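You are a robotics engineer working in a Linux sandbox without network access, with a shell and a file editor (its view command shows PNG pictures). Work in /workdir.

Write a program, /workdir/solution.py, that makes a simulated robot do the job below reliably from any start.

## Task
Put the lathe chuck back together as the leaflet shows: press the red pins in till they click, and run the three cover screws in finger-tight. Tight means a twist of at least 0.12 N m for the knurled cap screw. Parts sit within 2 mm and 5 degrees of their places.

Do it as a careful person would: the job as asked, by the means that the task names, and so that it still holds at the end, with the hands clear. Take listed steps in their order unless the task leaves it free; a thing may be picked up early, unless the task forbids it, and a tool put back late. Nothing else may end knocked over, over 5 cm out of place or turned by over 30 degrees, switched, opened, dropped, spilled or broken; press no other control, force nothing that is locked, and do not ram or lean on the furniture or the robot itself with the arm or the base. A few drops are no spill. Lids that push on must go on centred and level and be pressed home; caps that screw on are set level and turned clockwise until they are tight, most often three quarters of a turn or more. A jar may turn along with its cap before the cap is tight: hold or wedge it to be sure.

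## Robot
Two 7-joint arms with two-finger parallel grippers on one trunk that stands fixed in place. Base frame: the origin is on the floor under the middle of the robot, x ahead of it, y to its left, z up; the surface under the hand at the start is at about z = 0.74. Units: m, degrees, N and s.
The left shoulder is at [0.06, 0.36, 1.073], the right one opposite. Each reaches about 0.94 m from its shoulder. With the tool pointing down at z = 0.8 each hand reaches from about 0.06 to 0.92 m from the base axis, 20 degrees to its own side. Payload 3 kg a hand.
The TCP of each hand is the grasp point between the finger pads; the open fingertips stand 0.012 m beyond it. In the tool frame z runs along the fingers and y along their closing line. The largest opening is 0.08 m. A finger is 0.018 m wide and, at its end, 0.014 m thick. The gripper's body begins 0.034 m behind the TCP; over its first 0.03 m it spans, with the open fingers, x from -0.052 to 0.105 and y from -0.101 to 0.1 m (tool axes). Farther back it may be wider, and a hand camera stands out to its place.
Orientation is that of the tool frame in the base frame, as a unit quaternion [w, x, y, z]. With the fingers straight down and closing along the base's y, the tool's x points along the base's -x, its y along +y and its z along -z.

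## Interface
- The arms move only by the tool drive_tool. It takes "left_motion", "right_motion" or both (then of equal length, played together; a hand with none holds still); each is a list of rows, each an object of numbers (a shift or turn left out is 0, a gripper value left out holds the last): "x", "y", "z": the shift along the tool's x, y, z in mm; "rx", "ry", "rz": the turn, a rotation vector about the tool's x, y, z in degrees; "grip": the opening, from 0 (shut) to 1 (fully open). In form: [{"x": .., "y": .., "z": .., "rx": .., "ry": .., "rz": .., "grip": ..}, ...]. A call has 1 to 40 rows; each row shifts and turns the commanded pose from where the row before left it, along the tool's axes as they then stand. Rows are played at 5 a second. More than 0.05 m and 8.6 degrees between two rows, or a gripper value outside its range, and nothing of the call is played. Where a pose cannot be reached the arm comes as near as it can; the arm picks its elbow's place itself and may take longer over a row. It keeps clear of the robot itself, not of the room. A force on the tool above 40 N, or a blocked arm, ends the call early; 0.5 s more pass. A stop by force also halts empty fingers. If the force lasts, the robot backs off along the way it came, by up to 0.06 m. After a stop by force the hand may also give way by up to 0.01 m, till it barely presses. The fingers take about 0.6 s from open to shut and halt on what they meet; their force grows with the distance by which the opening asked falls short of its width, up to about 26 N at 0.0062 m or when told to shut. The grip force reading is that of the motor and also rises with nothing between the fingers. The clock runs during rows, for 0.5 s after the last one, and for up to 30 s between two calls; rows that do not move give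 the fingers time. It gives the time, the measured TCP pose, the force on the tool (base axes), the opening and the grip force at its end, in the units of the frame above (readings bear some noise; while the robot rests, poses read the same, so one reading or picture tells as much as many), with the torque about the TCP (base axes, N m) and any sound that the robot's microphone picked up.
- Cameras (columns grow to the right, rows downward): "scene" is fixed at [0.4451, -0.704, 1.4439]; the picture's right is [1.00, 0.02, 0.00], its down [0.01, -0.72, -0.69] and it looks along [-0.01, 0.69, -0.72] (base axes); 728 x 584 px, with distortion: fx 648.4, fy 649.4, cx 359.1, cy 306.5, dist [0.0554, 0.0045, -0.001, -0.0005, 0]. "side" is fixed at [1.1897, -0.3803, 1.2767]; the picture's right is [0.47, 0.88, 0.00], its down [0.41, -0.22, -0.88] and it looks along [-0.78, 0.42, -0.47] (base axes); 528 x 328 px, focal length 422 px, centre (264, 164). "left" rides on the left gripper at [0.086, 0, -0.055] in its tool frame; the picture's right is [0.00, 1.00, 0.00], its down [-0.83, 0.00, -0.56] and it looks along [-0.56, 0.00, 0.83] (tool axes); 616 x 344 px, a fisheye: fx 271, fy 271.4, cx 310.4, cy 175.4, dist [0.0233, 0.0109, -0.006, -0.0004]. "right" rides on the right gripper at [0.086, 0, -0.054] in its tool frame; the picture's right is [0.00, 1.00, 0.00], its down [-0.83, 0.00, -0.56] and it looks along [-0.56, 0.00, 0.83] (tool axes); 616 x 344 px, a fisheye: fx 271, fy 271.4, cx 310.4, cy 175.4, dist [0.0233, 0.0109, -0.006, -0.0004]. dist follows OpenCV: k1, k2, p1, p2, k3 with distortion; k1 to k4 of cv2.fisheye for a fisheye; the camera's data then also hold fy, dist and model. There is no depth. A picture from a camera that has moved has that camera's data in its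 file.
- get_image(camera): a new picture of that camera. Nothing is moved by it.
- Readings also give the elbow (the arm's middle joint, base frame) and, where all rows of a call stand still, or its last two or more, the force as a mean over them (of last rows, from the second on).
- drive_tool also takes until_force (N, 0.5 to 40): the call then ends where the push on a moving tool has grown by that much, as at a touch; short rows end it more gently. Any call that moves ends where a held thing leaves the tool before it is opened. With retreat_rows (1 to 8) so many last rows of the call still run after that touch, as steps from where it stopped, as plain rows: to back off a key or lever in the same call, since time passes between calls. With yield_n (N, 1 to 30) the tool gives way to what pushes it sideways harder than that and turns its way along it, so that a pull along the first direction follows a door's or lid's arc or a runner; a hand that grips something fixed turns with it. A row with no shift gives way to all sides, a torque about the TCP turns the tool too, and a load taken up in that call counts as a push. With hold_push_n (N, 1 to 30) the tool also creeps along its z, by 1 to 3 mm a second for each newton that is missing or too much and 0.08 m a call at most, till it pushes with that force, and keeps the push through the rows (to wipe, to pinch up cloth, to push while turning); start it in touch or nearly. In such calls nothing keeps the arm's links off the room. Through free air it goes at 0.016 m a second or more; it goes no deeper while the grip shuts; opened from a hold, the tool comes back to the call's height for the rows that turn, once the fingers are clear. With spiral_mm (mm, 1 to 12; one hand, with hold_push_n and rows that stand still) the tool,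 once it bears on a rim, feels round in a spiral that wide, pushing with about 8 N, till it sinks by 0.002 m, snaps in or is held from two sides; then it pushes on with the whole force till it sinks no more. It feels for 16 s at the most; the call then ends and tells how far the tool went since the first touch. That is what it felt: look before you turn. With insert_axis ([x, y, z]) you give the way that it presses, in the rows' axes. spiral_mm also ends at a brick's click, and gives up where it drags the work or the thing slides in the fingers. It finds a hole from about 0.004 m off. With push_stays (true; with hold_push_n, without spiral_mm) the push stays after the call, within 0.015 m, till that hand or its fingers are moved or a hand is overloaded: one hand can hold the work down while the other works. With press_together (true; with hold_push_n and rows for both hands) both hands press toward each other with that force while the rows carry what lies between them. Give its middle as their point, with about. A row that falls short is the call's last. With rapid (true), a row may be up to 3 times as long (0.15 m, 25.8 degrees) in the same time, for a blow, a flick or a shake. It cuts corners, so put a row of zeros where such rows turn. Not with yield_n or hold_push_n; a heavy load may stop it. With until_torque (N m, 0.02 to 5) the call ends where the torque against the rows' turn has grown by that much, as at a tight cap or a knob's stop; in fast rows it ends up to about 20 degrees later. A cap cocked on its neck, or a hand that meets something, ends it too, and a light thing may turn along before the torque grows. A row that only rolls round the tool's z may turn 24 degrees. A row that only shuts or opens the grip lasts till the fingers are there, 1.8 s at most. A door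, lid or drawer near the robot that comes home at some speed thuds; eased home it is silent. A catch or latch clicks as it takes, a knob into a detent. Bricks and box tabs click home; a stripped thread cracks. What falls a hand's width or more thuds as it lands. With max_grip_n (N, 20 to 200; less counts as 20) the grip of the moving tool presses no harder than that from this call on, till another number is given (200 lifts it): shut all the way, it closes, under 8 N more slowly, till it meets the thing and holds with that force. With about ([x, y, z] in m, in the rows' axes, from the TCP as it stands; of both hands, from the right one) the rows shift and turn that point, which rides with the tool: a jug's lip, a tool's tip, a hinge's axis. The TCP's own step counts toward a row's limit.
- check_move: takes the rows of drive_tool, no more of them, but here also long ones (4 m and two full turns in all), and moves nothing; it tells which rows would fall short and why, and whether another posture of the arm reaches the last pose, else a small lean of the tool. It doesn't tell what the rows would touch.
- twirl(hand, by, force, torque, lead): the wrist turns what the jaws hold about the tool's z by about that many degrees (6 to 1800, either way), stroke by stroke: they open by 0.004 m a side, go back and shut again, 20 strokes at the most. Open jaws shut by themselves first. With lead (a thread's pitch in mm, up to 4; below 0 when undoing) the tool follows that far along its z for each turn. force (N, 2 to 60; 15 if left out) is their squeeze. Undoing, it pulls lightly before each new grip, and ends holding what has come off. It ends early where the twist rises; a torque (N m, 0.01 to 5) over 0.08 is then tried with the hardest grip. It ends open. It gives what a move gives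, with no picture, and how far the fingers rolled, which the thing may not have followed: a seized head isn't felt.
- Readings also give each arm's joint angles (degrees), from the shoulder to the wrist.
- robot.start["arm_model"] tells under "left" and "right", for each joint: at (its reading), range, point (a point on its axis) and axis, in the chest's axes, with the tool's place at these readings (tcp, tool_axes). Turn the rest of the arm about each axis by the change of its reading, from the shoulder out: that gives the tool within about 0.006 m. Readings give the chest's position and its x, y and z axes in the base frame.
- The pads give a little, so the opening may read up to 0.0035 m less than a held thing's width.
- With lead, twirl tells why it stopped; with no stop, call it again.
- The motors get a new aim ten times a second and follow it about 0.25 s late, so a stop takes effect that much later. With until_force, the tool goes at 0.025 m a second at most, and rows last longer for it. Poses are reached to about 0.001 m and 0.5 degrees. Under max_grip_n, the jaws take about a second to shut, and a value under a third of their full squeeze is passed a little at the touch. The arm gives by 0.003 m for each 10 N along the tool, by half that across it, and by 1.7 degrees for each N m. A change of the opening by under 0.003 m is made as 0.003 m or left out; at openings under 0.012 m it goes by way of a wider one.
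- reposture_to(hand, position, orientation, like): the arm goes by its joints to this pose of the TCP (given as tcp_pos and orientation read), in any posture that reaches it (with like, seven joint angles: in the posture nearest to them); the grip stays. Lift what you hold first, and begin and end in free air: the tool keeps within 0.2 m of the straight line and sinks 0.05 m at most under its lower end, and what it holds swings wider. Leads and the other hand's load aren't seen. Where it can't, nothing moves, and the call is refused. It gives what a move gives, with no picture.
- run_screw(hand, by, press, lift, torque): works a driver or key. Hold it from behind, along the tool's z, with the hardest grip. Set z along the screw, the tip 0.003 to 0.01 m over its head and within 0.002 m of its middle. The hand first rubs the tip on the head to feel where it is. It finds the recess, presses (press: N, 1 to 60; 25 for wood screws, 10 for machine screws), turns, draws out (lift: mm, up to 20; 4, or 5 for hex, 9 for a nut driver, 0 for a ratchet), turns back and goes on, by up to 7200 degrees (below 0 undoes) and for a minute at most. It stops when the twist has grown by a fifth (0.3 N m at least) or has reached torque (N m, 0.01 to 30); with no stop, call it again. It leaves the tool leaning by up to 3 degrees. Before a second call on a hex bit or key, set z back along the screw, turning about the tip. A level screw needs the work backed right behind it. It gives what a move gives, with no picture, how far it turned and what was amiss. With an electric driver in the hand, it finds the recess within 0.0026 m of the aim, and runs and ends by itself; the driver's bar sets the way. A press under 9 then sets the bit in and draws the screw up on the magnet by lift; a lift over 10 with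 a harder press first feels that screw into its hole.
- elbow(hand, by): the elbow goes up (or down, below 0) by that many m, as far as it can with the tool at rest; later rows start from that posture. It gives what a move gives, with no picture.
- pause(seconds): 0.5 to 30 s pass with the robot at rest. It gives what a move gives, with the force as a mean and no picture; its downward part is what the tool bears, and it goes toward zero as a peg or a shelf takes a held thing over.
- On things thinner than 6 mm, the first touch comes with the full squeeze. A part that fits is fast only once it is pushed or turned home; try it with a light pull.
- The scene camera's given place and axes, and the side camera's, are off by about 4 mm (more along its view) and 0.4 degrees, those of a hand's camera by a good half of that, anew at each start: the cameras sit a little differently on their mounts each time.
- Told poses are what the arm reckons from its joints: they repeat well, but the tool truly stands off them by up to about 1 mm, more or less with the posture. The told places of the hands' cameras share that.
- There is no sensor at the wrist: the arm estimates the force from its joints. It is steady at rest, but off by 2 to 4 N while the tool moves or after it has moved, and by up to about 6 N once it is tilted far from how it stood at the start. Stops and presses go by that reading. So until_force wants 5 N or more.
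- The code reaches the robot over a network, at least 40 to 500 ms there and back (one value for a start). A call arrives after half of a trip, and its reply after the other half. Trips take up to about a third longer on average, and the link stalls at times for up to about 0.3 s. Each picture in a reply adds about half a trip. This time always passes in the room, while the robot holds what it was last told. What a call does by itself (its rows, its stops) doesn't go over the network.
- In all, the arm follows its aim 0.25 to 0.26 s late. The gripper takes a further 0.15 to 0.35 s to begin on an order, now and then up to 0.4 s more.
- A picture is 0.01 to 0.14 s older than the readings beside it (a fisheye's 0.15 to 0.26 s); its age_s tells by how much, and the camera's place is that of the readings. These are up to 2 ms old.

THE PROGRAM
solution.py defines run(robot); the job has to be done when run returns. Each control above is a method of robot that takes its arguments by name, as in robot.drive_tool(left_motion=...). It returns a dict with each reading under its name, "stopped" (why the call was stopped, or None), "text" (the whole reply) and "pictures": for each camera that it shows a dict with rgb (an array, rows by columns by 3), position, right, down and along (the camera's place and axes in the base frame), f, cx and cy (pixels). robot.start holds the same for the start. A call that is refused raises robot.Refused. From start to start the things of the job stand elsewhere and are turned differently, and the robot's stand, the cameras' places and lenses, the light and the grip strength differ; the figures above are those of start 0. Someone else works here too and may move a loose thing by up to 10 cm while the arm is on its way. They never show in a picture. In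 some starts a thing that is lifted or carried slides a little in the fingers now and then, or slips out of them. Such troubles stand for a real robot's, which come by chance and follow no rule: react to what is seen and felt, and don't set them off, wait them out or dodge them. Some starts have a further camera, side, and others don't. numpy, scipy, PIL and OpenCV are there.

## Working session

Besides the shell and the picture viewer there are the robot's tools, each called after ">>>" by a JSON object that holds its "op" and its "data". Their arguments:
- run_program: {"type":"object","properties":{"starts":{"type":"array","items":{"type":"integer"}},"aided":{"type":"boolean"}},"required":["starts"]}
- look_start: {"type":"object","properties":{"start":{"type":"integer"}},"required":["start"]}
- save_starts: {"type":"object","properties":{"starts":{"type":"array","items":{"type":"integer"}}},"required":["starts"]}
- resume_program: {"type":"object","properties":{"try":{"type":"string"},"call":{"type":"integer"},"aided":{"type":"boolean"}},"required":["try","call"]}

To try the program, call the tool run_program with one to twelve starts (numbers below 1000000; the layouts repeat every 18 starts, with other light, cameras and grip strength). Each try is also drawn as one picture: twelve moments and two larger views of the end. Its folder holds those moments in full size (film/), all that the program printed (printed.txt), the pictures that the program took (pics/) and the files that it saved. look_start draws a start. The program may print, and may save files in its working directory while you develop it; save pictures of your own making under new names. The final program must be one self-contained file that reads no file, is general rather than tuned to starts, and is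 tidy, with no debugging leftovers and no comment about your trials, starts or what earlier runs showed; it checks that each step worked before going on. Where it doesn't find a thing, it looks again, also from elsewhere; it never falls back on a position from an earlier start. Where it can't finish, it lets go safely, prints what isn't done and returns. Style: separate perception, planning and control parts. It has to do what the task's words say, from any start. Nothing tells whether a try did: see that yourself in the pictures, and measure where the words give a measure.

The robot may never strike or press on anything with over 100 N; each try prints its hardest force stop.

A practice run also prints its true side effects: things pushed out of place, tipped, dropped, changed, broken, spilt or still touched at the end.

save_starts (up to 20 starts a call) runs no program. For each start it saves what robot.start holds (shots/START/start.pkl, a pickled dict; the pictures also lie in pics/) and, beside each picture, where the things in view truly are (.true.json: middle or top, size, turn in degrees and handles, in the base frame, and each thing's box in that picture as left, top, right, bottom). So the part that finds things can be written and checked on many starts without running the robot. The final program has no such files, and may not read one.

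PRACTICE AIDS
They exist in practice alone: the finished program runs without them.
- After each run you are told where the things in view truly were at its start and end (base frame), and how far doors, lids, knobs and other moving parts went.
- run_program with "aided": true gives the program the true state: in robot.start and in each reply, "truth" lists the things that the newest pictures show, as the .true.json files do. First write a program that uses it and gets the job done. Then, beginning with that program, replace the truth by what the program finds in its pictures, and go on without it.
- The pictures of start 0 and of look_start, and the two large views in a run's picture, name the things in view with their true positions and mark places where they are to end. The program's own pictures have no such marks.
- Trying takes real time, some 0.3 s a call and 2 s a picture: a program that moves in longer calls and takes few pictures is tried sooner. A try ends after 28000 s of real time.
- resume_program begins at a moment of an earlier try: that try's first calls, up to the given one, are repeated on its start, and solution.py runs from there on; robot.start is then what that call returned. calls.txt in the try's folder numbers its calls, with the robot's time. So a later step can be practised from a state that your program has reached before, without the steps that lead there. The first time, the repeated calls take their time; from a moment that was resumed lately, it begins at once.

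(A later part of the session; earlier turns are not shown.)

```bash
cd /workdir && cat src/g_grasps.py
```

```text
# ======================================================================================================
# Planning: how parts are taken, passed on and put in their places
# ======================================================================================================

HOVER, HEAD_GRIP, PINION_GRIP = 45.0, 14.0, 6.0

# Tool poses that close from `opening` on a part `width` wide (None if unknown), and how awkward each one is.
Grips = namedtuple("Grips", "tools width opening cost")
Grasp = namedtuple("Grasp", "arm tool width opening direct")


class Seat:
    """A place in the chuck, at an angle round it, and the part that has been set into it."""

    def __init__(self, shape, angle=0):
        self.shape, self.angle, self.part, self.arm, self.done = shape, angle, None, None, False

    def pose(self, chuck, short=0.0):
        """The part's pose when it is home, or short of that by so much."""
        if isinstance(self.shape, Disc):
            return chuck @ upright((self.shape.seat + short) * Z, self.angle)
        if self.shape is PINION:
            home = lying(PINION_HOME * heading(self.angle) - BORE_DEPTH * Z, self.angle + 180)
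        else:
            home = lying(HOLE_CIRCLE * heading(self.angle) + (self.shape is SCREW) * EAR_TOP * Z, self.angle, -90)
        return chuck @ home @ shift(z=-short)

    @property
    def entry(self):
        """How far short of home the part is lined up with its place."""
        if isinstance(self.shape, Disc):
            return 14 - self.shape.seat
        return self.shape.tip + (RIM_RADIUS - PINION_HOME + 6 if self.shape is PINION else 6)

    @property
    def let_go(self):
        """How far short of home the fingers let go of it."""
        return {PINION: 14.0, PIN: 5.0, SCREW: 6.7}.get(self.shape, 0.0)

    @property
    def release_opening(self):
        return self.shape.width + 7

    @property
    def rolls(self):
        """The turns about its own axis with which the part may go in."""
        return {COVER: PIN_ANGLES, PINION: (0, -7, 7, -13, 13)}.get(self.shape, tuple(range(0, 360, 30)))


def pinch(point, yaw, pitch):
    """Tool poses whose fingertips reach down to the point and no lower, however they lean."""
    corner = 5 * np.abs(np.sin(np.radians(pitch)))
    return downward(point + vector(z=corner), yaw, pitch) @ shift(x=4 * np.sign(pitch), z=-FINGERTIP)


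def astride(shape):
    """The tool's pose, in the frame of a rod that lies flat, with which the rod is taken to be put in: a pinion by
    its outer collar, a pin or screw by its shank with the head left free."""
    above, along = (8.6, PINION_GRIP) if shape is PINION else (FINGERTIP + 1.2 - shape.radius, PAD_HALF + 2)
    return frame(np.stack([Z, Y, -X], 1), vector(above, 0, along))


def direct_grips(part):
    """Grips from which the part can go on to its seat. A disc is taken by its hub."""
    shape = part.shape
    if isinstance(shape, Disc):
        yaw, pitch = combinations(np.arange(0, 360, 15), (0, 15, 30, -15))
        return [Grips(part.pose @ pinch((shape.grip_height - FINGERTIP) * Z, yaw, pitch), shape.width,
                      shape.width + spare, cost + np.abs(pitch) / 8 + (shape is COVER) * np.abs(wrap(yaw, 120)) / 30)
                for spare, cost in ((20, 0), (8, 1.5))]
    if shape is PINION:
        roll, flip = combinations((0, -7, 7, -13, 13), (0, 180))
        tools = part.pose @ turn(Z, roll) @ shift(np.abs(roll) / 8) @ astride(shape) @ turn(Z, flip)
        return [Grips(tools, shape.width, shape.width + 12, np.abs(roll) / 4)]
    if abs(90 - angle_between(axis_of(part.pose), Z)) > 5:
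        return []
    return [Grips((part.pose @ astride(shape))[None], shape.shank, shape.shank + spare, np.array([cost]))
            for spare, cost in ((12, 0), (6, 1))]


def rough_grips(part, turns, width=None, cost=0.0):
    """Grips that can only move a rod to where it lies better, with the hand turned from its axis by these angles."""
    shape = part.shape
    turned, pitch, depth, ahead = combinations(turns, (-22, -11, 0, 6, 12, 18, 25, 34, 45), (6.5, 5, 3.3), (-5, 0, 5))
    bearing = yaw_of(part.pose, 2) + turned
    along = shape.head + (shape.middle - shape.head) * np.abs(heading(turned)[:, 1]) * np.hypot(*axis_of(part.pose)[:2])
    aim, across = apply(part.pose, along[:, None] * Z), heading(bearing + 90)
    reach = ((apply(part.pose, shape.skin) - aim[:, None]) * across[:, None]).sum(-1)
    aim += across * (reach.max(1) + reach.min(1))[:, None] / 2
    tools = pinch(aim - vector(z=depth) + ahead[:, None] * heading(bearing), bearing, pitch)
    usable = np.abs(((aim - place(tools)) * axis_of(tools, 0)).sum(1)) < 6.5
    cost = cost + np.abs(pitch) / 25 - depth / 3 + np.abs(ahead) / 6 + np.ptp(reach, axis=1) / 4
    return [Grips(tools[usable], width, np.ptp(reach, axis=1).max() + spare, cost[usable] + 8 / spare)
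            for spare in (10, 5)]


def grip_choices(part):
    """Kinds of grips, from the best to the last resort, and whether they are direct."""
    yield True, direct_grips(part)
    if isinstance(part.shape, Rod):
        rise = abs(90 - angle_between(axis_of(part.pose), Z))
        square = rough_grips(part, range(0, 360, 30) if rise > 70 else (0, 180, 12, -12, 168, 192), part.shape.width)
        yield False, square + (rough_grips(part, (90, 270)) if rise < 25 and part.shape is not PINION else [])
        yield False, rough_grips(part, [turned for turned in range(0, 360, 15) if turned % 180])


def lowering(load, opening):
    """The tool's pitch, and its height over the table, at which its load rests best there; and how ill it rests."""
    shape, held = load
    pitch = np.arange(-45, 46)
    tools, (points, keep) = downward(np.zeros(3), 0, pitch), hand_balls(opening, load)
    needed = keep - apply(tools, points)[..., 2]
    height, drop = needed.max(1), needed.max(1) - needed[:, keep == 0].max(1)
    lean = angle_between(axis_of(tools @ held), Z)
    cost = drop + (lean if isinstance(shape, Disc) else np.abs(lean - 89.5)) / 8 + np.abs(pitch) / 60
    return pitch[cost.argmin()], height[cost.argmin()], cost.min()


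def approach_costs(planner, arm, tools, opening, ignore=(), height=HOVER):
    """The cost of each tool pose, if it can also be reached straight down from that height."""
    cost = planner.costs(arm, tools, opening, ignore, wish=4)[0]
    for share in (0.35, 1):
        kept = np.flatnonzero(np.isfinite(cost))
        cost[kept] += 0.1 * planner.costs(arm, raised(tools[kept], share * height), opening, ignore)[0]
    return cost


def placing_costs(planner, arm, seat, helds):
    """The cost of putting in a part held in each of these ways, for each roll with which it may go in."""
    def tools(short):
        return (seat.pose(planner.scene.chuck, short) @ turn(Z, seat.rolls) @ inverse(helds)[:, None]).reshape(-1, 4, 4)

    cost = planner.costs(arm, tools(seat.let_go), seat.shape.width, wish=0.5)[0]
    cost += approach_costs(planner, arm, tools(seat.entry), seat.release_opening)
    return (cost / 2 + angle_between(axis_of(tools(0)), -Z) / 10).reshape(len(helds), -1)


def plan_grasp(planner, arms, part, seat):
    """The best grasp from which the part can go on to its seat, or failing that, one that can move it."""
    for direct, families in grip_choices(part):
        options = []
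        for rank, arm in enumerate(arms):
            for grips in families:
                cost = grips.cost + approach_costs(planner, arm, grips.tools, grips.opening, [part]) + 0.7 * rank
                best = [i for i in np.argsort(cost)[:12 if direct else 60] if np.isfinite(cost[i])]
                helds = inverse(grips.tools[best]) @ part.pose
                if not direct:
                    cost[best] += [lowering((part.shape, held), grips.opening)[2] for held in helds]
                elif best and part.shape not in (PIN, SCREW):
                    cost[best] += placing_costs(planner, arm, seat, helds).min(1)
                options += [(cost[i], Grasp(arm, grips.tools[i], grips.width, grips.opening, direct))
                            for i in best if np.isfinite(cost[i])]
        if options:
            return min(options, key=lambda option: option[0])[1]
    raise Setback("no hand can get at the %s" % part.shape.name)


def plan_set_down(planner, arm):
    """A tool pose that lays the load on a free piece of the table, where it is easy to take again."""
    (shape, held), opening = arm.load, min(arm.opening + 8, FULL_OPENING)
    pitch, height, _ = lowering(arm.load, opening)
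    spots, chosen_spots = planner.scene.free_table, []
    remoteness = (level_distance(spots, place(arm.tool)) + 2 * level_distance(spots, vector(540, 250 * arm.sign))
                  + 1e3 * (planner.scene.clearance(spots + 8 * Z) < min(shape.radius + 40, 58))
                  + 4 * np.maximum(200 - level_distance(spots, place(planner.scene.chuck)), 0))
    while len(chosen_spots) < 12 and len(spots):
        chosen_spots.append(spots[remoteness.argmin()])
        remoteness = remoteness + 1e4 * (level_distance(spots, chosen_spots[-1]) < 50)
    rank, yaw = combinations(range(len(chosen_spots)), range(0, 360, 30))
    tools = downward(np.reshape(chosen_spots, (-1, 3))[rank] + (height + 0.2) * Z, yaw, pitch)
    cost = approach_costs(planner, arm, tools, opening) + rank / 3
    if isinstance(shape, Rod):
        rest = lying(place(tools @ held) * [1, 1, 0] + (TABLE + shape.radius) * Z, yaw_of(tools @ held, 2))
        cost += sum(np.minimum(planner.costs(arm, rest @ turn(X, swing) @ astride(shape), 30, wish=20)[0], 8)
                    for swing in (-20, 0, 20)) / 3
    if not np.isfinite(cost).any():
        raise Setback("there is no free place to lay the %s down" % shape.name)
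    return tools[cost.argmin()]


def plan_meeting(planner, holder, towards):
    """The pose in which one hand offers the head of its pin or screw, and the pose, in that part's frame,
    in which the other hand takes it with its fingers crossed to the first one's."""
    scene, taker = planner.scene, holder.other
    x, y, z, yaw, flip = combinations(np.arange(380, 660, 45), holder.sign * np.arange(-90, 231, 40), (850, 890, 950),
                                      (-20, 0, 20), (90, 270))
    spots = vector(x, y, z)
    cost = (level_distance(spots, towards) + level_distance(spots, place(holder.tool)) / 3 + 2 * (z - 850)) / 150
    cost += 6 * ramp(level_distance(spots, place(scene.chuck)), 150, 80) + (scene.support(spots) > TABLE) + np.abs(yaw) / 40
    offers, takes = downward(spots, 90 * holder.sign + yaw, -45), shift(z=-HEAD_GRIP) @ turn(Z, flip)
    for batch in np.array_split(np.argsort(cost), 8):
        taking = offers[batch] @ holder.load[1] @ takes[batch]
        total = cost[batch] + planner.costs(holder, offers[batch], 25, wish=35)[0]
        total += (planner.costs(taker, taking, 25, wish=35)[0] + planner.costs(taker, taking @ shift(z=-70), 25)[0]) / 2
        if np.isfinite(total).any():
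            return offers[batch[total.argmin()]], takes[batch[total.argmin()]]
    raise Setback("the hands find no place to meet")


def plan_stroke(planner, arm, seat):
    """The yaw at which the hand begins each clockwise stroke on a screw, and how far the stroke goes."""
    yaws = -np.arange(0, 360, 12)
    tools = downward(place(seat.pose(planner.scene.chuck)) + (HEAD_GRIP + 2) * Z, yaws)
    cost, joints = planner.costs(arm, tools, seat.release_opening)
    low, high = arm.kinematics.limits[6]
    ease = np.where(np.isfinite(cost), np.minimum(joints[:, 6] - low, high - joints[:, 6]) - 30, -1)
    for length in range(240, 47, -24):
        least = np.min([np.roll(ease, -step) for step in range(length // 12 + 1)], 0)
        if least.max() > 0:
            return yaws[least.argmax()], length
    raise Setback("there is no room to turn the screw")
```

```bash
cd /workdir && for s in 1 3 4 6 7 9 17; do echo "== $s"; cat runs/020_start$s/printed.txt | cut -c1-150 | head -20; done; grep -n "force=33" runs/020_start4/log.txt | head
```

```text
== 1
Setback with the pinion: it stuck 2.2 mm short of its place.
Setback with the pinion: it is not where it was seen.
Setback with the red pin: it stands 2.7 mm proud.
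Setback with the red pin: it stands 2.4 mm proud.
Setback with the red pin: it stands 2.3 mm proud.
Setback with the red pin: it stands 2.7 mm proud.
Setback with the red pin: it stands 2.6 mm proud.
Setback with the red pin: it stands 2.8 mm proud.
Not done: the red pin at 0 degrees round the chuck.
Not done: the red pin at 120 degrees round the chuck.
Not done: the red pin at 240 degrees round the chuck.
Not done: the cover at 60 degrees round the chuck.
Not done: the screw at 60 degrees round the chuck.
Not done: the screw at 180 degrees round the chuck.
Not done: the screw at 300 degrees round the chuck.
cpu 73 calls 361 pics 48

== 3
Setback with the red pin: it stands 2.6 mm proud.
Setback with the red pin: it stands 2.7 mm proud.
Setback with the red pin: it stands 2.8 mm proud.
Setback with the red pin: it stands 2.7 mm proud.
Setback with the red pin: it stands 2.7 mm proud.
Setback with the red pin: it stands 2.6 mm proud.
Not done: the red pin at 120 degrees round the chuck.
Not done: the red pin at 240 degrees round the chuck.
Not done: the cover at 60 degrees round the chuck.
Not done: the screw at 60 degrees round the chuck.
Not done: the screw at 180 degrees round the chuck.
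Not done: the screw at 300 degrees round the chuck.
cpu 67 calls 369 pics 43

== 4
Setback with the scroll gear: it has been moved.
Setback with the red pin: it stands 1.7 mm proud.
Setback with the red pin: it stands 2.2 mm proud.
Setback with the red pin: it stands 2.1 mm proud.
Setback with the red pin: it stands 2.3 mm proud.
Setback with the red pin: it stands 1.9 mm proud.
Setback with the red pin: it stands 3.2 mm proud.
Setback with the red pin: it stands 3.0 mm proud.
Setback with the red pin: it stands 2.5 mm proud.
Setback with the red pin: it stands 3.0 mm proud.
Setback with the red pin: it stands 2.6 mm proud.
Setback with the red pin: it stands 3.0 mm proud.
Not done: the red pin at 120 degrees round the chuck.
Not done: the red pin at 240 degrees round the chuck.
Not done: the cover at 60 degrees round the chuck.
Not done: the screw at 60 degrees round the chuck.
Not done: the screw at 180 degrees round the chuck.
Not done: the screw at 300 degrees round the chuck.
cpu 74 calls 491 pics 47

== 6
Setback with the pinion: the pinion slipped out of the fingers.
Setback with the red pin: the red pin slipped out of the fingers.
Setback with the red pin: the red pin slipped out of the fingers.
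Setback with the red pin: it stands 2.1 mm proud.
Setback with the red pin: it stands 1.7 mm proud.
Setback with the red pin: it stands 1.9 mm proud.
Setback with the red pin: it stands 1.9 mm proud.
Setback with the red pin: it stands 1.9 mm proud.
Not done: the red pin at 120 degrees round the chuck.
Not done: the red pin at 240 degrees round the chuck.
Not done: the cover at 60 degrees round the chuck.
Not done: the screw at 60 degrees round the chuck.
Not done: the screw at 180 degrees round the chuck.
Not done: the screw at 300 degrees round the chuck.
cpu 112 calls 446 pics 64

== 7
Setback with the red pin: the other hand did not get hold of it.
Setback with the red pin: it stands 1.6 mm proud.
Setback with the red pin: it stands 1.8 mm proud.
Setback with the red pin: it stands 1.9 mm proud.
Setback with the red pin: it stands 2.0 mm proud.
Setback with the red pin: it stands 1.9 mm proud.
Setback with the red pin: it stands 2.3 mm proud.
Setback with the red pin: it stands 2.2 mm proud.
Setback with the red pin: it stands 2.0 mm proud.
Setback with the red pin: it stands 2.0 mm proud.
Setback with the red pin: it stands 1.8 mm proud.
Setback with the red pin: it stands 1.7 mm proud.
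Not done: the red pin at 240 degrees round the chuck.
Not done: the cover at 60 degrees round the chuck.
Not done: the screw at 60 degrees round the chuck.
Not done: the screw at 180 degrees round the chuck.
Not done: the screw at 300 degrees round the chuck.
cpu 101 calls 623 pics 66

== 9
Setback with the red pin: it stands 2.4 mm proud.
Setback with the red pin: it stands 2.7 mm proud.
Setback with the red pin: it stands 2.5 mm proud.
Setback with the red pin: it stands 2.6 mm proud.
Setback with the red pin: it stands 2.6 mm proud.
Setback with the red pin: it stands 2.6 mm proud.
Not done: the red pin at 120 degrees round the chuck.
Not done: the red pin at 240 degrees round the chuck.
Not done: the cover at 60 degrees round the chuck.
Not done: the screw at 60 degrees round the chuck.
Not done: the screw at 180 degrees round the chuck.
Not done: the screw at 300 degrees round the chuck.
cpu 77 calls 393 pics 45

== 17
Setback with the thrust ring: it has been moved.
Setback with the pinion: it stuck 9.0 mm short of its place.
Setback with the red pin: it stands 2.3 mm proud.
Setback with the red pin: it stands 1.6 mm proud.
Setback with the screw: there is no clear way for the left hand.
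Setback with the screw: it is tight with its head 1.9 mm up.
The chuck is together: the pins are pressed home and the screws are tight.
cpu 142 calls 721 pics 99
 850.0 NOTE cover [-0.15 -0.15 -0.05  0.23  0.32 -0.38]
1021.3 NOTE screw height -0.23 -0.3
1228.0 NOTE screw height -0.64 -0.3
1347.0 NOTE screw height 1.87 2.7
1393.7 NOTE screw height -0.33 2.7
218: 443.7  #205 l m26 [632.8  -2.8 834.5] F [-2.7 -0.5 29.4] w 0.0 j7 -81 _force=33 
240: 484.9  #226 l m27 [633.4  -3.2 835. ] F [-3.  -4.5 29.5] w 0.0 j7 37 _force=33 
263: 527.2  #248 l m27 [633.4  -3.2 835.2] F [-3.2  0.5  4.8] w 0.0 j7 37 _force=33 STOP27
285: 568.3  #269 l m27 [633.1  -3.2 834.8] F [-4.9 -2.6 30.9] w 0.0 j7 37 _force=33 
307: 610.0  #290 l m27 [633.   -2.9 834.7] F [-3.1 -1.7 29.6] w 0.0 j7 37 _force=33 
329: 650.4  #311 l m26 [633.   -2.  834.7] F [-1.5  0.9 30.1] w 0.0 j7 37 _force=33 
390: 777.3  #369 l m27 [542.6  50.6 835.2] F [-1.6 -2.3  4.7] w 0.0 j7 9 _force=33 STOP25
412: 817.2  #390 l m27 [542.6  50.8 835.2] F [-2.1 -3.   3.2] w 0.0 j7 39 _force=33 STOP25
434: 858.6  #411 l m27 [542.9  49.7 835.2] F [-1.8 -2.3  1.8] w 0.0 j7 38 _force=33 STOP25
456: 899.8  #432 l m26 [543.8  50.8 835.3] F [-2.5 -0.1  2.9] w 0.0 j7 39 _force=33 STOP26
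```

```bash
cd /workdir && sed -n 200,240p runs/020_start4/log.txt | cut -c1-190; echo; grep -n "force=33" runs/017_start0/log.txt | cut -c1-200
```

```text
 393.5  #188 r m5 [ 560.1 -185.6  925.5] F [1.4 0.  2.5] w 21.6 j7 -129  
 396.0  #189 r m7 [ 559.9 -185.1 1055.6] F [-0.3  0.6  2.7] w 21.6 j7 -114  
 399.3  #190 r J [ 399.7 -470.5 1050.6] F [-0.6 -0.7 -0.8] w 21.6 [ -8 -34 -10 154  -6  59 -13]  
 402.9  #191 l J [629.1   0.4 870.1] F [-1.  -0.4  0.3] w 11.3 [ 23  36  11  98  -9  47 -82]  
 404.3  #192 l m3 [630.5   0.4 845.1] F [-3.5  1.   0.9] w 11.3 j7 -82  
 404.3 FIT51 red pin pics [193] at [ 0.1  -0.02 14.03] axis [ 0. -0.  1.] score 0.33 moved [-0.08 -0.02 -0.05  0.02 -0.04 -0.  ]
 404.3 FIT52 red pin pics [193] at [-2.04 -0.01 13.13] axis [-0.46  0.    0.89] score 0.41  
 406.9  #194 l m5 [626.8  -2.4 839.5] F [-1.5 -2.9  1.4] w 11.3 j7 -61  
 408.1  #195 l m2 [628.3  -3.2 836.5] F [-2.8 -0.9  1.1] w 11.3 j7 -61  
 410.1  #196 l m6 [628.   -4.5 831.3] F [-3.  -1.8  0.6] w 11.1 j7 -60 _force=8 STOP6
 411.7  #197 l m4 [627.3  -5.7 829.6] F [-4.  -3.   6.8] w 11.3 j7 -60 _force=8 
 428.7  #198 l m4 [624.9 -12.2 824.9] F [ 0.7 -3.2  7.8] w 11.8 j7 -58 push_n=10 ral_mm=4 the left tool went since the first touch: [-0.0026, -0.0067, -0.0045]
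 430.2  #199 l m5 [624.6  -7.8 825. ] F [-1.3  0.8  4.6] w 11.8 j7 -59 _force=8 STOP4
 431.8  #200 l m4 [625.9  -6.3 824.9] F [-2.8  0.4  1.5] w 11.8 j7 -60 _force=8 STOP4
 433.2  #201 l m3 [627.4  -4.1 825.7] F [-4.1 -1.9 -0.6] w 11.8 j7 -60 _force=8 
 434.6  #202 l g [627.4  -4.1 825.6] F [-4.1 -2.  -0.7] w 19.7 j7 -60  
 436.3  #203 l m5 [629.7   1.6 841.9] F [-1.9  0.9  0.9] w 19.7 j7 -81  
 437.7  #204 l g [629.6   1.1 841.8] F [-1.6  1.1  1.5] w 0.0 j7 -81  
 443.7  #205 l m26 [632.8  -2.8 834.5] F [-2.7 -0.5 29.4] w 0.0 j7 -81 _force=33 
 444.9  #206 l m2 [627.7  -0.5 834.5] F [-1.1 -5.  19. ] w 0.0 j7 -81  
 446.9  #207 l m6 [630.1  -1.6 835.2] F [-0.8 -0.5  3.3] w 0.0 j7 -81 _force=7 STOP6
 448.7  #208 l m6 [630.9  -1.5 835.3] F [-1.8  0.3  1.8] w 0.0 j7 -81 _force=7 STOP5
 449.9  #209 l m2 [629.3   0.3 841.6] F [-2.3  0.4  1.2] w 0.0 j7 -81  
 453.5  #210 l m14 [632.5  -3.9 834.8] F [-4.  -3.9 29.7] w 0.0 j7 -81 _force=38 
 454.7  #211 l m2 [628.7   0.5 835.3] F [-1.7 -6.1 18.3] w 0.0 j7 -81  
 456.4  #212 l m6 [629.    0.5 835.3] F [-1.9 -0.1  2.1] w 0.0 j7 -81 _force=7 STOP5
 458.1  #213 l m6 [630.2   0.1 835.3] F [-2.  -0.3  2.2] w 0.0 j7 -81 _force=7 STOP5
 459.3  #214 l m2 [628.8   1.1 841.3] F [-2.2  1.5  1.4] w 0.0 j7 -80  
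 461.6  #215 l m8 [633.2  -3.1 834.6] F [-2.8 -0.6 30.1] w 0.0 j7 -81 _force=39 
 462.8  #216 l m2 [627.4   0.4 835. ] F [-3.  -3.3 17.3] w 0.0 j7 -80  
 464.6  #217 l m6 [630.6  -0.8 835.3] F [-2.4 -1.2  2.5] w 0.0 j7 -81 _force=7 STOP5
 466.2  #218 l m6 [630.3  -1.8 835.1] F [-0.5 -0.6  2.2] w 0.0 j7 -81 _force=7 STOP5
 467.4  #219 l m2 [630.1   0.8 841.6] F [-0.8 -1.1  1.3] w 0.0 j7 -80  
 467.4 SETBACK it stands 1.7 mm proud
 468.6  #220 l m2 [629.7   1.5 842.2] F [-0.6 -0.4  0.5] w 0.0 j7 -81  
 470.1  #221 l m3 [629.2   0.5 866.2] F [-0.4 -0.5  1.3] w 0.0 j7 -80  
 473.2  #222 l J [ 399.7  470.2 1050. ] F [-1.6 -1.   1.5] w 0.0 [ -8 -33 -10 154  -6  60 -13]  
 474.2  #223 l g [ 399.8  470.2 1050. ] F [-1.7 -1.1  1.7] w 0.0 j7 -12  
 477.3  #224 l J [629.8   0.3 866.4] F [-3.4  0.8  0.7] w 0.0 [23 36 10 98 -8 47 37]  
 478.7  #225 l m3 [629.7   0.7 842.6] F [-2.4  0.5  0. ] w 0.0 j7 37  
 484.9  #226 l m27 [633.4  -3.2 835. ] F [-3.  -4.5 29.5] w 0.0 j7 37 _force=33 
```

```bash
cd /workdir && for s in 1 3 4 6 7 9 17 11; do echo "== $s"; grep -E "FIT.* (red pin|pinion|screw|scroll gear|thrust ring|cover) pics \[[0-9]+\] at \[ ?-?[0-9]{1,2}\.[0-9]* " runs/020_start$s/log.txt | sed -E 's/ +/ /g; s/moved.*//' | awk '{k=$0; sub(/^ ?[0-9.]+ FIT[0-9]+ /,"",k); if (NR%2==1) printf "%s", k; else {sub(/.*pics \[[0-9]+\] /,"",k); print " || " k}}' | cut -c1-170; done
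```

```text
== 1
scroll gear pics [35] at [ 0.92 -0.05 26.73] axis [ 0.01 -0. -1. ] score 0.35  || at [ 0.87 -0.05 26.78] axis [ 0.02 0. -1. ] score 0.35 
thrust ring pics [57] at [ 0.15 -0.01 14.27] axis [ 0. 0. -1.] score 0.47  || at [ 0.4 -0.01 14.09] axis [ 0. 0. -1.] score 0.47 
pinion pics [79] at [-5.78 -0.01 9.6 ] axis [1. 0. 0.01] score 0.38  || at [-7.44 -0.12 10.45] axis [1. 0. 0.03] score 0.38 
pinion pics [105] at [6.27 0.02 8.59] axis [-1. -0. 0.] score 0.3  || at [10.64 0.05 7.86] axis [-0.85 -0.01 0.52] score 0.38 
pinion pics [145] at [ 5.95 -0.03 8.01] axis [-1. -0. -0.01] score 0.31  || at [5.79 0.07 3.54] axis [-0.86 -0.01 0.52] score 0.33 
pinion pics [187] at [-5.75 0.02 8.62] axis [ 1. -0.02 0.02] score 0.3  || at [-7.75 -0.13 11.45] axis [ 1. -0.01 -0.01] score 0.31 
red pin pics [214] at [-11.72 -0.01 6.39] axis [1. 0. 0.] score 0.49  || at [-15.67 -0.09 8.47] axis [0.99 0.01 0.12] score 0.5 
red pin pics [228] at [ 0.25 -0.03 13.96] axis [-0. -0. 1.] score 0.39  || at [-2.07 0.01 13.1 ] axis [-0.48 -0. 0.88] score 0.43 
== 3
scroll gear pics [34] at [-0.51 0. 26.49] axis [ 0.01 -0. -1. ] score 0.36  || at [-0.46 -0.01 26.38] axis [ 0. -0. -1.] score 0.37 
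thrust ring pics [57] at [ 0.73 -0.06 13.98] axis [ 0. 0. -1.] score 0.5  || at [ 0.75 -0.08 13.97] axis [ 0. 0. -1.] score 0.49 
pinion pics [79] at [-5.93 0.01 8.62] axis [ 1. -0.02 -0.01] score 0.31  || at [-5.71 -0.01 6.48] axis [ 1. -0.02 0.05] score 0.33 
pinion pics [106] at [-5.71 0.02 8.71] axis [ 1. -0.01 0.01] score 0.39  || at [-6.01 0.05 8.73] axis [ 1. -0.01 0.01] score 0.39 
pinion pics [132] at [ 6.88 -0.09 7.96] axis [-1. 0.01 -0.01] score 0.3  || at [7.09 0.03 3.12] axis [-0.85 -0. 0.52] score 0.35 
red pin pics [180] at [-11.69 -0.03 5.89] axis [ 1. -0. 0.01] score 0.55  || at [-13.32 -0.08 6.81] axis [1. 0. 0.02] score 0.55 
red pin pics [194] at [-0.15 0.06 14.33] axis [-0.01 0. 1. ] score 0.42  || at [-0.84 0.09 15. ] axis [0. 0. 1.] score 0.44 
red pin pics [223] at [-11.63 -0.02 6.32] axis [ 1. -0. 0.] score 0.56  || at [-11.64 -0.04 6.23] axis [ 1. -0. 0.01] score 0.58 
red pin pics [237] at [ 0.77 0.06 14.51] axis [0. 0. 1.] score 0.27  || at [-0.88 0.05 14.54] axis [-0.46 0. 0.89] score 0.38 
== 4
scroll gear pics [54] at [ 0.63 -0.21 26.47] axis [-0.01 0.01 -1. ] score 0.34  || at [ 0.71 -0.23 26.39] axis [-0.01 0.01 -1. ] score 0.34 
thrust ring pics [76] at [ 0.58 0.04 13.27] axis [-0. 0. -1.] score 0.49  || at [ 0.71 0.03 13.17] axis [-0. 0. -1.] score 0.5 
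pinion pics [102] at [-5.31 -0.08 8.87] axis [ 1. -0.02 0. ] score 0.37  || at [-6.18 -0.23 6.61] axis [ 0.99 -0.02 0.1 ] score 0.36 
pinion pics [128] at [-6.35 -0.11 8.39] axis [ 1. 0.01 -0. ] score 0.44  || at [-7.37 -0.16 8.88] axis [1. 0.01 0.01] score 0.46 
pinion pics [154] at [ 5.82 -0.04 8.26] axis [-1. 0. 0.] score 0.34  || at [ 5.4 -0.13 8.42] axis [-1. 0.01 0.01] score 0.34 
red pin pics [179] at [-10.62 -0.08 6.8 ] axis [ 1. -0. 0.] score 0.51  || at [-14.24 -0.21 9.05] axis [1. 0. 0.05] score 0.51 
red pin pics [193] at [ 0.1 -0.02 14.03] axis [ 0. -0. 1.] score 0.33  || at [-2.04 -0.01 13.13] axis [-0.46 0. 0.89] score 0.41 
red pin pics [342] at [-11.2 -0.01 5.78] axis [1. 0. 0.01] score 0.44  || at [-13.05 -0.21 7.07] axis [ 0.85 0.01 -0.52] score 0.46 
red pin pics [356] at [-0.17 -0.08 14.4 ] axis [-0. -0. 1.] score 0.33  || at [ 0.67 -0.01 11.39] axis [-0.47 -0. 0.88] score 0.39 
== 6
scroll gear pics [34] at [-0.16 -0.16 27.44] axis [ 0.02 0.01 -1. ] score 0.33  || at [-0.16 -0.16 27.45] axis [ 0.02 0.01 -1. ] score 0.33 
thrust ring pics [55] at [ 0.65 0.07 13.3 ] axis [-0.01 -0. -1. ] score 0.49  || at [ 1.05 0.09 13. ] axis [-0.01 -0. -1. ] score 0.49 
pinion pics [76] at [-6.08 -0.04 8.46] axis [ 1. -0.02 0. ] score 0.32  || at [-6.4 0.11 6.03] axis [ 1. -0.02 0.09] score 0.35 
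pinion pics [125] at [-6.47 0.04 8.45] axis [ 1. -0.02 0.02] score 0.34  || at [-8.52 -0. 9.24] axis [ 1. -0.01 0.05] score 0.36 
pinion pics [154] at [ 4.99 -0.04 8.86] axis [-1. -0. -0.] score 0.28  || at [ 5.43 -0.23 4.26] axis [-0.86 0.02 0.51] score 0.5 
red pin pics [235] at [-10.99 -0.03 6.49] axis [ 1. -0. 0.] score 0.44  || at [-13.16 -0.02 7.57] axis [ 1. -0. 0.07] score 0.47 
red pin pics [249] at [ 0.43 0.07 14.11] axis [-0.01 0.01 1. ] score 0.43  || at [-1.12 0.06 15.56] axis [0.02 0.01 1. ] score 0.44 
red pin pics [318] at [-11.56 -0.08 6.66] axis [ 1. -0. 0.01] score 0.41  || at [-15.31 -0.01 8.89] axis [ 1. -0. 0.07] score 0.48 
red pin pics [332] at [ 0.21 -0.01 14.62] axis [0. 0. 1.] score 0.25  || at [-1.09 0.15 13.99] axis [-0.49 0. 0.87] score 0.39 
== 7
scroll gear pics [35] at [-0.68 -0. 27.24] axis [ 0.01 -0. -1. ] score 0.29  || at [-0.73 -0.04 27.34] axis [ 0.01 0. -1. ] score 0.29 
thrust ring pics [60] at [ 0.35 0.09 13.64] axis [-0. 0. -1.] score 0.45  || at [ 0.11 0.16 13.89] axis [ 0. 0.01 -1. ] score 0.46 
pinion pics [83] at [-6.15 -0.06 8.71] axis [ 1. -0.01 0.01] score 0.44  || at [-6.31 0. 8.88] axis [ 1. -0.01 0.01] score 0.44 
pinion pics [109] at [5.53 0.07 7.93] axis [-1. -0.01 0.01] score 0.33  || at [ 4.25 -0.03 8.32] axis [-1. -0. 0.02] score 0.33 
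pinion pics [134] at [-6.21 0.05 8.14] axis [1. 0. 0.] score 0.36  || at [-5.53 -0.01 6.38] axis [1. 0.01 0.04] score 0.37 
red pin pics [176] at [-11.51 -0.05 6.65] axis [1. 0. 0.] score 0.5  || at [-9.34 -0. 12.59] axis [ 0.82 -0. -0.57] score 0.58 
red pin pics [244] at [-11.4 -0.02 7.3 ] axis [ 1. -0. 0.01] score 0.5  || at [-13.53 0.01 8.48] axis [ 1. -0. 0.05] score 0.56 
red pin pics [258] at [ 0.61 -0. 13.54] axis [0.01 0. 1. ] score 0.38  || at [-1.16 -0.1 12.82] axis [-0.47 0. 0.89] score 0.5 
red pin pics [400] at [-10.52 -0.03 6.96] axis [ 1. 0. -0.] score 0.49  || at [-12.45 -0.06 8.21] axis [1. 0. 0.02] score 0.51 
red pin pics [413] at [ 0.01 -0.04 14.62] axis [ 0.01 -0. 1. ] score 0.35  || at [-0.54 -0.14 12.8 ] axis [-0.49 -0. 0.87] score 0.43 
red pin pics [474] at [-11.36 -0.05 6.59] axis [ 1. -0. 0.01] score 0.51  || at [-13.19 -0.08 7.64] axis [1. 0. 0.03] score 0.51 
red pin pics [488] at [ 0.18 0.06 13.71] axis [-0. 0.01 1. ] score 0.34  || at [ 0.91 0.04 10.62] axis [-0.5 0. 0.87] score 0.44 
== 9
scroll gear pics [35] at [-0.03 0.03 27.2 ] axis [-0. -0. -1.] score 0.38  || at [-0. 0.03 27.15] axis [-0. -0. -1.] score 0.39 
thrust ring pics [56] at [-0.27 0. 13.65] axis [ 0. 0.01 -1. ] score 0.51  || at [-0.06 0.02 13.48] axis [-0. 0.01 -1. ] score 0.51 
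pinion pics [78] at [-5.88 -0.13 8.32] axis [1. 0.02 0. ] score 0.43  || at [-7.04 -0.18 8.88] axis [1. 0.02 0.02] score 0.44 
pinion pics [106] at [6.4 0.05 8.79] axis [-1. 0. 0.01] score 0.35  || at [8.6 0.1 3.36] axis [-0.86 -0.01 0.52] score 0.33 
pinion pics [130] at [-5.6 0.18 8.97] axis [ 1. -0.01 -0.02] score 0.33  || at [-5.02 0.23 6.33] axis [ 1. -0.01 0.04] score 0.36 
red pin pics [187] at [-11.33 -0.05 6.93] axis [1. 0. 0.01] score 0.59  || at [-11.83 -0.05 7.12] axis [1. 0. 0.03] score 0.61 
red pin pics [201] at [ 0.56 0. 13.48] axis [0. 0. 1.] score 0.34  || at [ 1.06 -0.05 10.68] axis [-0.51 0. 0.86] score 0.46 
red pin pics [241] at [-11.06 -0.06 6.27] axis [1. 0. 0.01] score 0.56  || at [-13.05 -0.11 7.29] axis [1. 0. 0.05] score 0.53 
red pin pics [254] at [ 0.14 -0.01 14.17] axis [ 0. -0. 1.] score 0.38  || at [ 0.35 -0.03 11.71] axis [-0.49 -0. 0.87] score 0.46 
== 17
scroll gear pics [36] at [ 0. -0.03 27.78] axis [-0.01 0. -1. ] score 0.31  || at [-0.07 -0.02 28.14] axis [ 0.02 -0. -1. ] score 0.33 
thrust ring pics [77] at [ 0.29 0.03 13.95] axis [-0. -0. -1.] score 0.5  || at [ 0.24 0.05 14.06] axis [-0. 0. -1.] score 0.5 
pinion pics [100] at [5.74 0.02 9.25] axis [-1. 0.01 -0.01] score 0.26  || at [8.61 0.14 2.61] axis [-0.86 -0.01 0.51] score 0.3 
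pinion pics [144] at [5.93 0.04 8.88] axis [-1. 0. -0.] score 0.3  || at [ 5.57 -0.03 8.48] axis [-1. 0.01 0.02] score 0.31 
pinion pics [170] at [-6.78 0.02 7.9 ] axis [ 1. 0.01 -0. ] score 0.39  || at [-7.12 -0.05 7.79] axis [1. 0.01 0.01] score 0.4 
pinion pics [195] at [6.33 0.01 8.98] axis [-1. -0.01 0.02] score 0.32  || at [6.23 0.03 8.97] axis [-1. -0.01 0.02] score 0.33 
red pin pics [220] at [-11.72 0.01 6.85] axis [ 1. -0. 0.] score 0.57  || at [-13.8 0.02 7.91] axis [ 1. -0. 0.05] score 0.59 
red pin pics [234] at [ 0.18 0.03 14.73] axis [ 0.01 -0. 1. ] score 0.35  || at [-1.35 0.08 15.54] axis [-0.15 -0. 0.99] score 0.38 
red pin pics [289] at [-10.55 -0.02 6.46] axis [ 1. -0. 0.] score 0.45  || at [-11.21 -0.13 6.58] axis [1. 0. 0.04] score 0.51 
red pin pics [303] at [-0.16 0.16 14.37] axis [0. 0. 1.] score 0.45  || at [-2.41 0.18 16.15] axis [0.03 0. 1. ] score 0.47 
red pin pics [331] at [-11.63 0.04 6.71] axis [ 1. 0. -0.] score 0.52  || at [-12.03 0.08 6.81] axis [1. 0. 0.01] score 0.51 
red pin pics [345] at [ 0.74 -0.09 13.91] axis [-0. -0. 1.] score 0.26  || at [ 0.85 -0.03 13.75] axis [-0.49 -0. 0.87] score 0.46 
cover pics [419] at [ 0.54 0.08 22.57] axis [ 0.01 0. -1. ] score 0.38  || at [ 0.74 0.03 22.44] axis [ 0.01 0. -1. ] score 0.39 
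screw pics [470] at [-11.14 0.06 4.32] axis [ 1. 0. -0.] score 0.28  || at [-13.33 -0.15 6.9 ] axis [ 0.89 0.02 -0.46] score 0.47 
screw pics [483] at [ 1.03 0.05 15.58] axis [0.01 0. 1. ] score 0.17  || at [-0.47 0.76 19.81] axis [-0.09 0.03 1. ] score 0.48 
screw pics [541] at [-11.32 -0.04 5.13] axis [ 1. 0. -0.01] score 0.36  || at [-13.31 0. 7.53] axis [ 0.89 -0. -0.46] score 0.51 
screw pics [573] at [-11.01 0.05 5.24] axis [ 1. 0.01 -0.01] score 0.4  || at [-15.45 0.08 7.95] axis [1. 0. 0.05] score 0.45 
screw pics [587] at [ 0.01 -0.21 14.21] axis [ 0. -0.01 1. ] score 0.2  || at [-0.33 -0.06 17.62] axis [-0.04 -0. 1. ] score 0.51 
screw pics [645] at [-11.06 -0.07 4.37] axis [ 1. -0. -0.01] score 0.36  || at [-7.43 -0.04 5.26] axis [ 0.94 -0.01 -0.34] score 0.4 
screw pics [659] at [-0.57 -0.1 14.17] axis [-0.01 0. 1. ] score 0.6  || at [-1.14 -0.2 14.59] axis [-0.02 0. 1. ] score 0.6 
== 11
scroll gear pics [33] at [-0.31 -0.13 26.84] axis [ 0. 0.01 -1. ] score 0.37  || at [-0.3 -0.12 26.81] axis [ 0. 0.01 -1. ] score 0.37 
thrust ring pics [56] at [ 0.04 0.04 12.9 ] axis [-0. -0. -1.] score 0.54  || at [ 0.3 0.04 12.69] axis [-0.01 -0. -1. ] score 0.53 
pinion pics [79] at [-6.37 -0.08 8.64] axis [ 1. -0.01 -0. ] score 0.42  || at [-6.69 -0.1 8.83] axis [ 1. -0.01 0. ] score 0.41 
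pinion pics [107] at [ 5.73 -0.01 8.79] axis [-1. -0. -0.] score 0.32  || at [ 5.86 -0.12 4.27] axis [-0.85 0.01 0.53] score 0.4 
pinion pics [135] at [5.3 0.08 8.69] axis [-1. -0. -0.01] score 0.34  || at [3.63 0.06 9.11] axis [-1. -0.01 0.01] score 0.33 
red pin pics [165] at [-10.89 -0.03 6.58] axis [ 1. -0. 0.01] score 0.52  || at [-12.89 -0.07 7.77] axis [ 1. -0. 0.03] score 0.52 
red pin pics [179] at [-0.39 0.02 14.07] axis [-0. 0. 1.] score 0.47  || at [-1.44 0.06 14.95] axis [0.02 0. 1. ] score 0.49 
red pin pics [212] at [-10.68 -0.02 6.67] axis [ 1. -0. 0.01] score 0.5  || at [-10.62 -0.05 6.56] axis [1. 0. 0.01] score 0.48 
red pin pics [226] at [ 0.05 -0.01 14.69] axis [-0. -0. 1.] score 0.47  || at [-1.98 -0.1 16.34] axis [ 0.02 -0. 1. ] score 0.48 
red pin pics [294] at [-11.13 0.01 5.89] axis [ 1. -0. 0.01] score 0.52  || at [-11.23 -0.02 5.85] axis [1. 0. 0.01] score 0.54 
red pin pics [308] at [ 0.77 -0.17 14.11] axis [-0. -0. 1.] score 0.45  || at [ 0.44 0. 12.13] axis [-0.47 0. 0.88] score 0.48 
cover pics [336] at [ 0.7 -0.15 23.19] axis [ 0. -0. -1.] score 0.41  || at [ 0.75 -0.16 23.13] axis [ 0. -0. -1.] score 0.4 
screw pics [381] at [-10.97 -0.01 4.14] axis [ 1. -0. -0.] score 0.28  || at [-7.27 -0.22 4.94] axis [ 0.95 0.01 -0.33] score 0.43 
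screw pics [395] at [-0.24 0.1 13.67] axis [-0.01 0.01 1. ] score 0.33  || at [ 1.16 0.01 11.64] axis [0. 0.03 1. ] score 0.55 
screw pics [459] at [-11.05 0.01 4.47] axis [1. 0. 0.] score 0.28  || at [-11.32 -0.15 7.57] axis [ 0.96 0.01 -0.29] score 0.44 
screw pics [473] at [ 0.52 0.06 14.17] axis [ 0.01 -0. 1. ] score 0.24  || at [-0.27 0.16 17.08] axis [-0.04 0.01 1. ] score 0.54 
screw pics [534] at [-10.99 -0.04 5.24] axis [ 1. -0.01 0.01] score 0.28  || at [-14.84 -0.13 10.97] axis [ 0.97 0. -0.26] score 0.41 
screw pics [573] at [-12.03 0.09 5.2 ] axis [ 1. 0. -0.] score 0.32  || at [-13.87 -0.02 7.65] axis [ 0.89 0.01 -0.46] score 0.43 
screw pics [622] at [-10.79 0.07 4.29] axis [ 1. 0. -0.01] score 0.29  || at [-14.82 -0. 9.8 ] axis [ 0.97 -0. -0.25] score 0.43 
screw pics [671] at [-11.41 0.05 4.03] axis [1. 0. 0.] score 0.28  || at [-15.49 0.01 9.67] axis [ 0.97 0. -0.25] score 0.42 
screw pics [685] at [ 0.95 -0.03 13.54] axis [ 0. -0. 1.] score 0.11  || at [ 2.92 0.73 18.44] axis [0.01 0.02 1. ] score 0.44 
```

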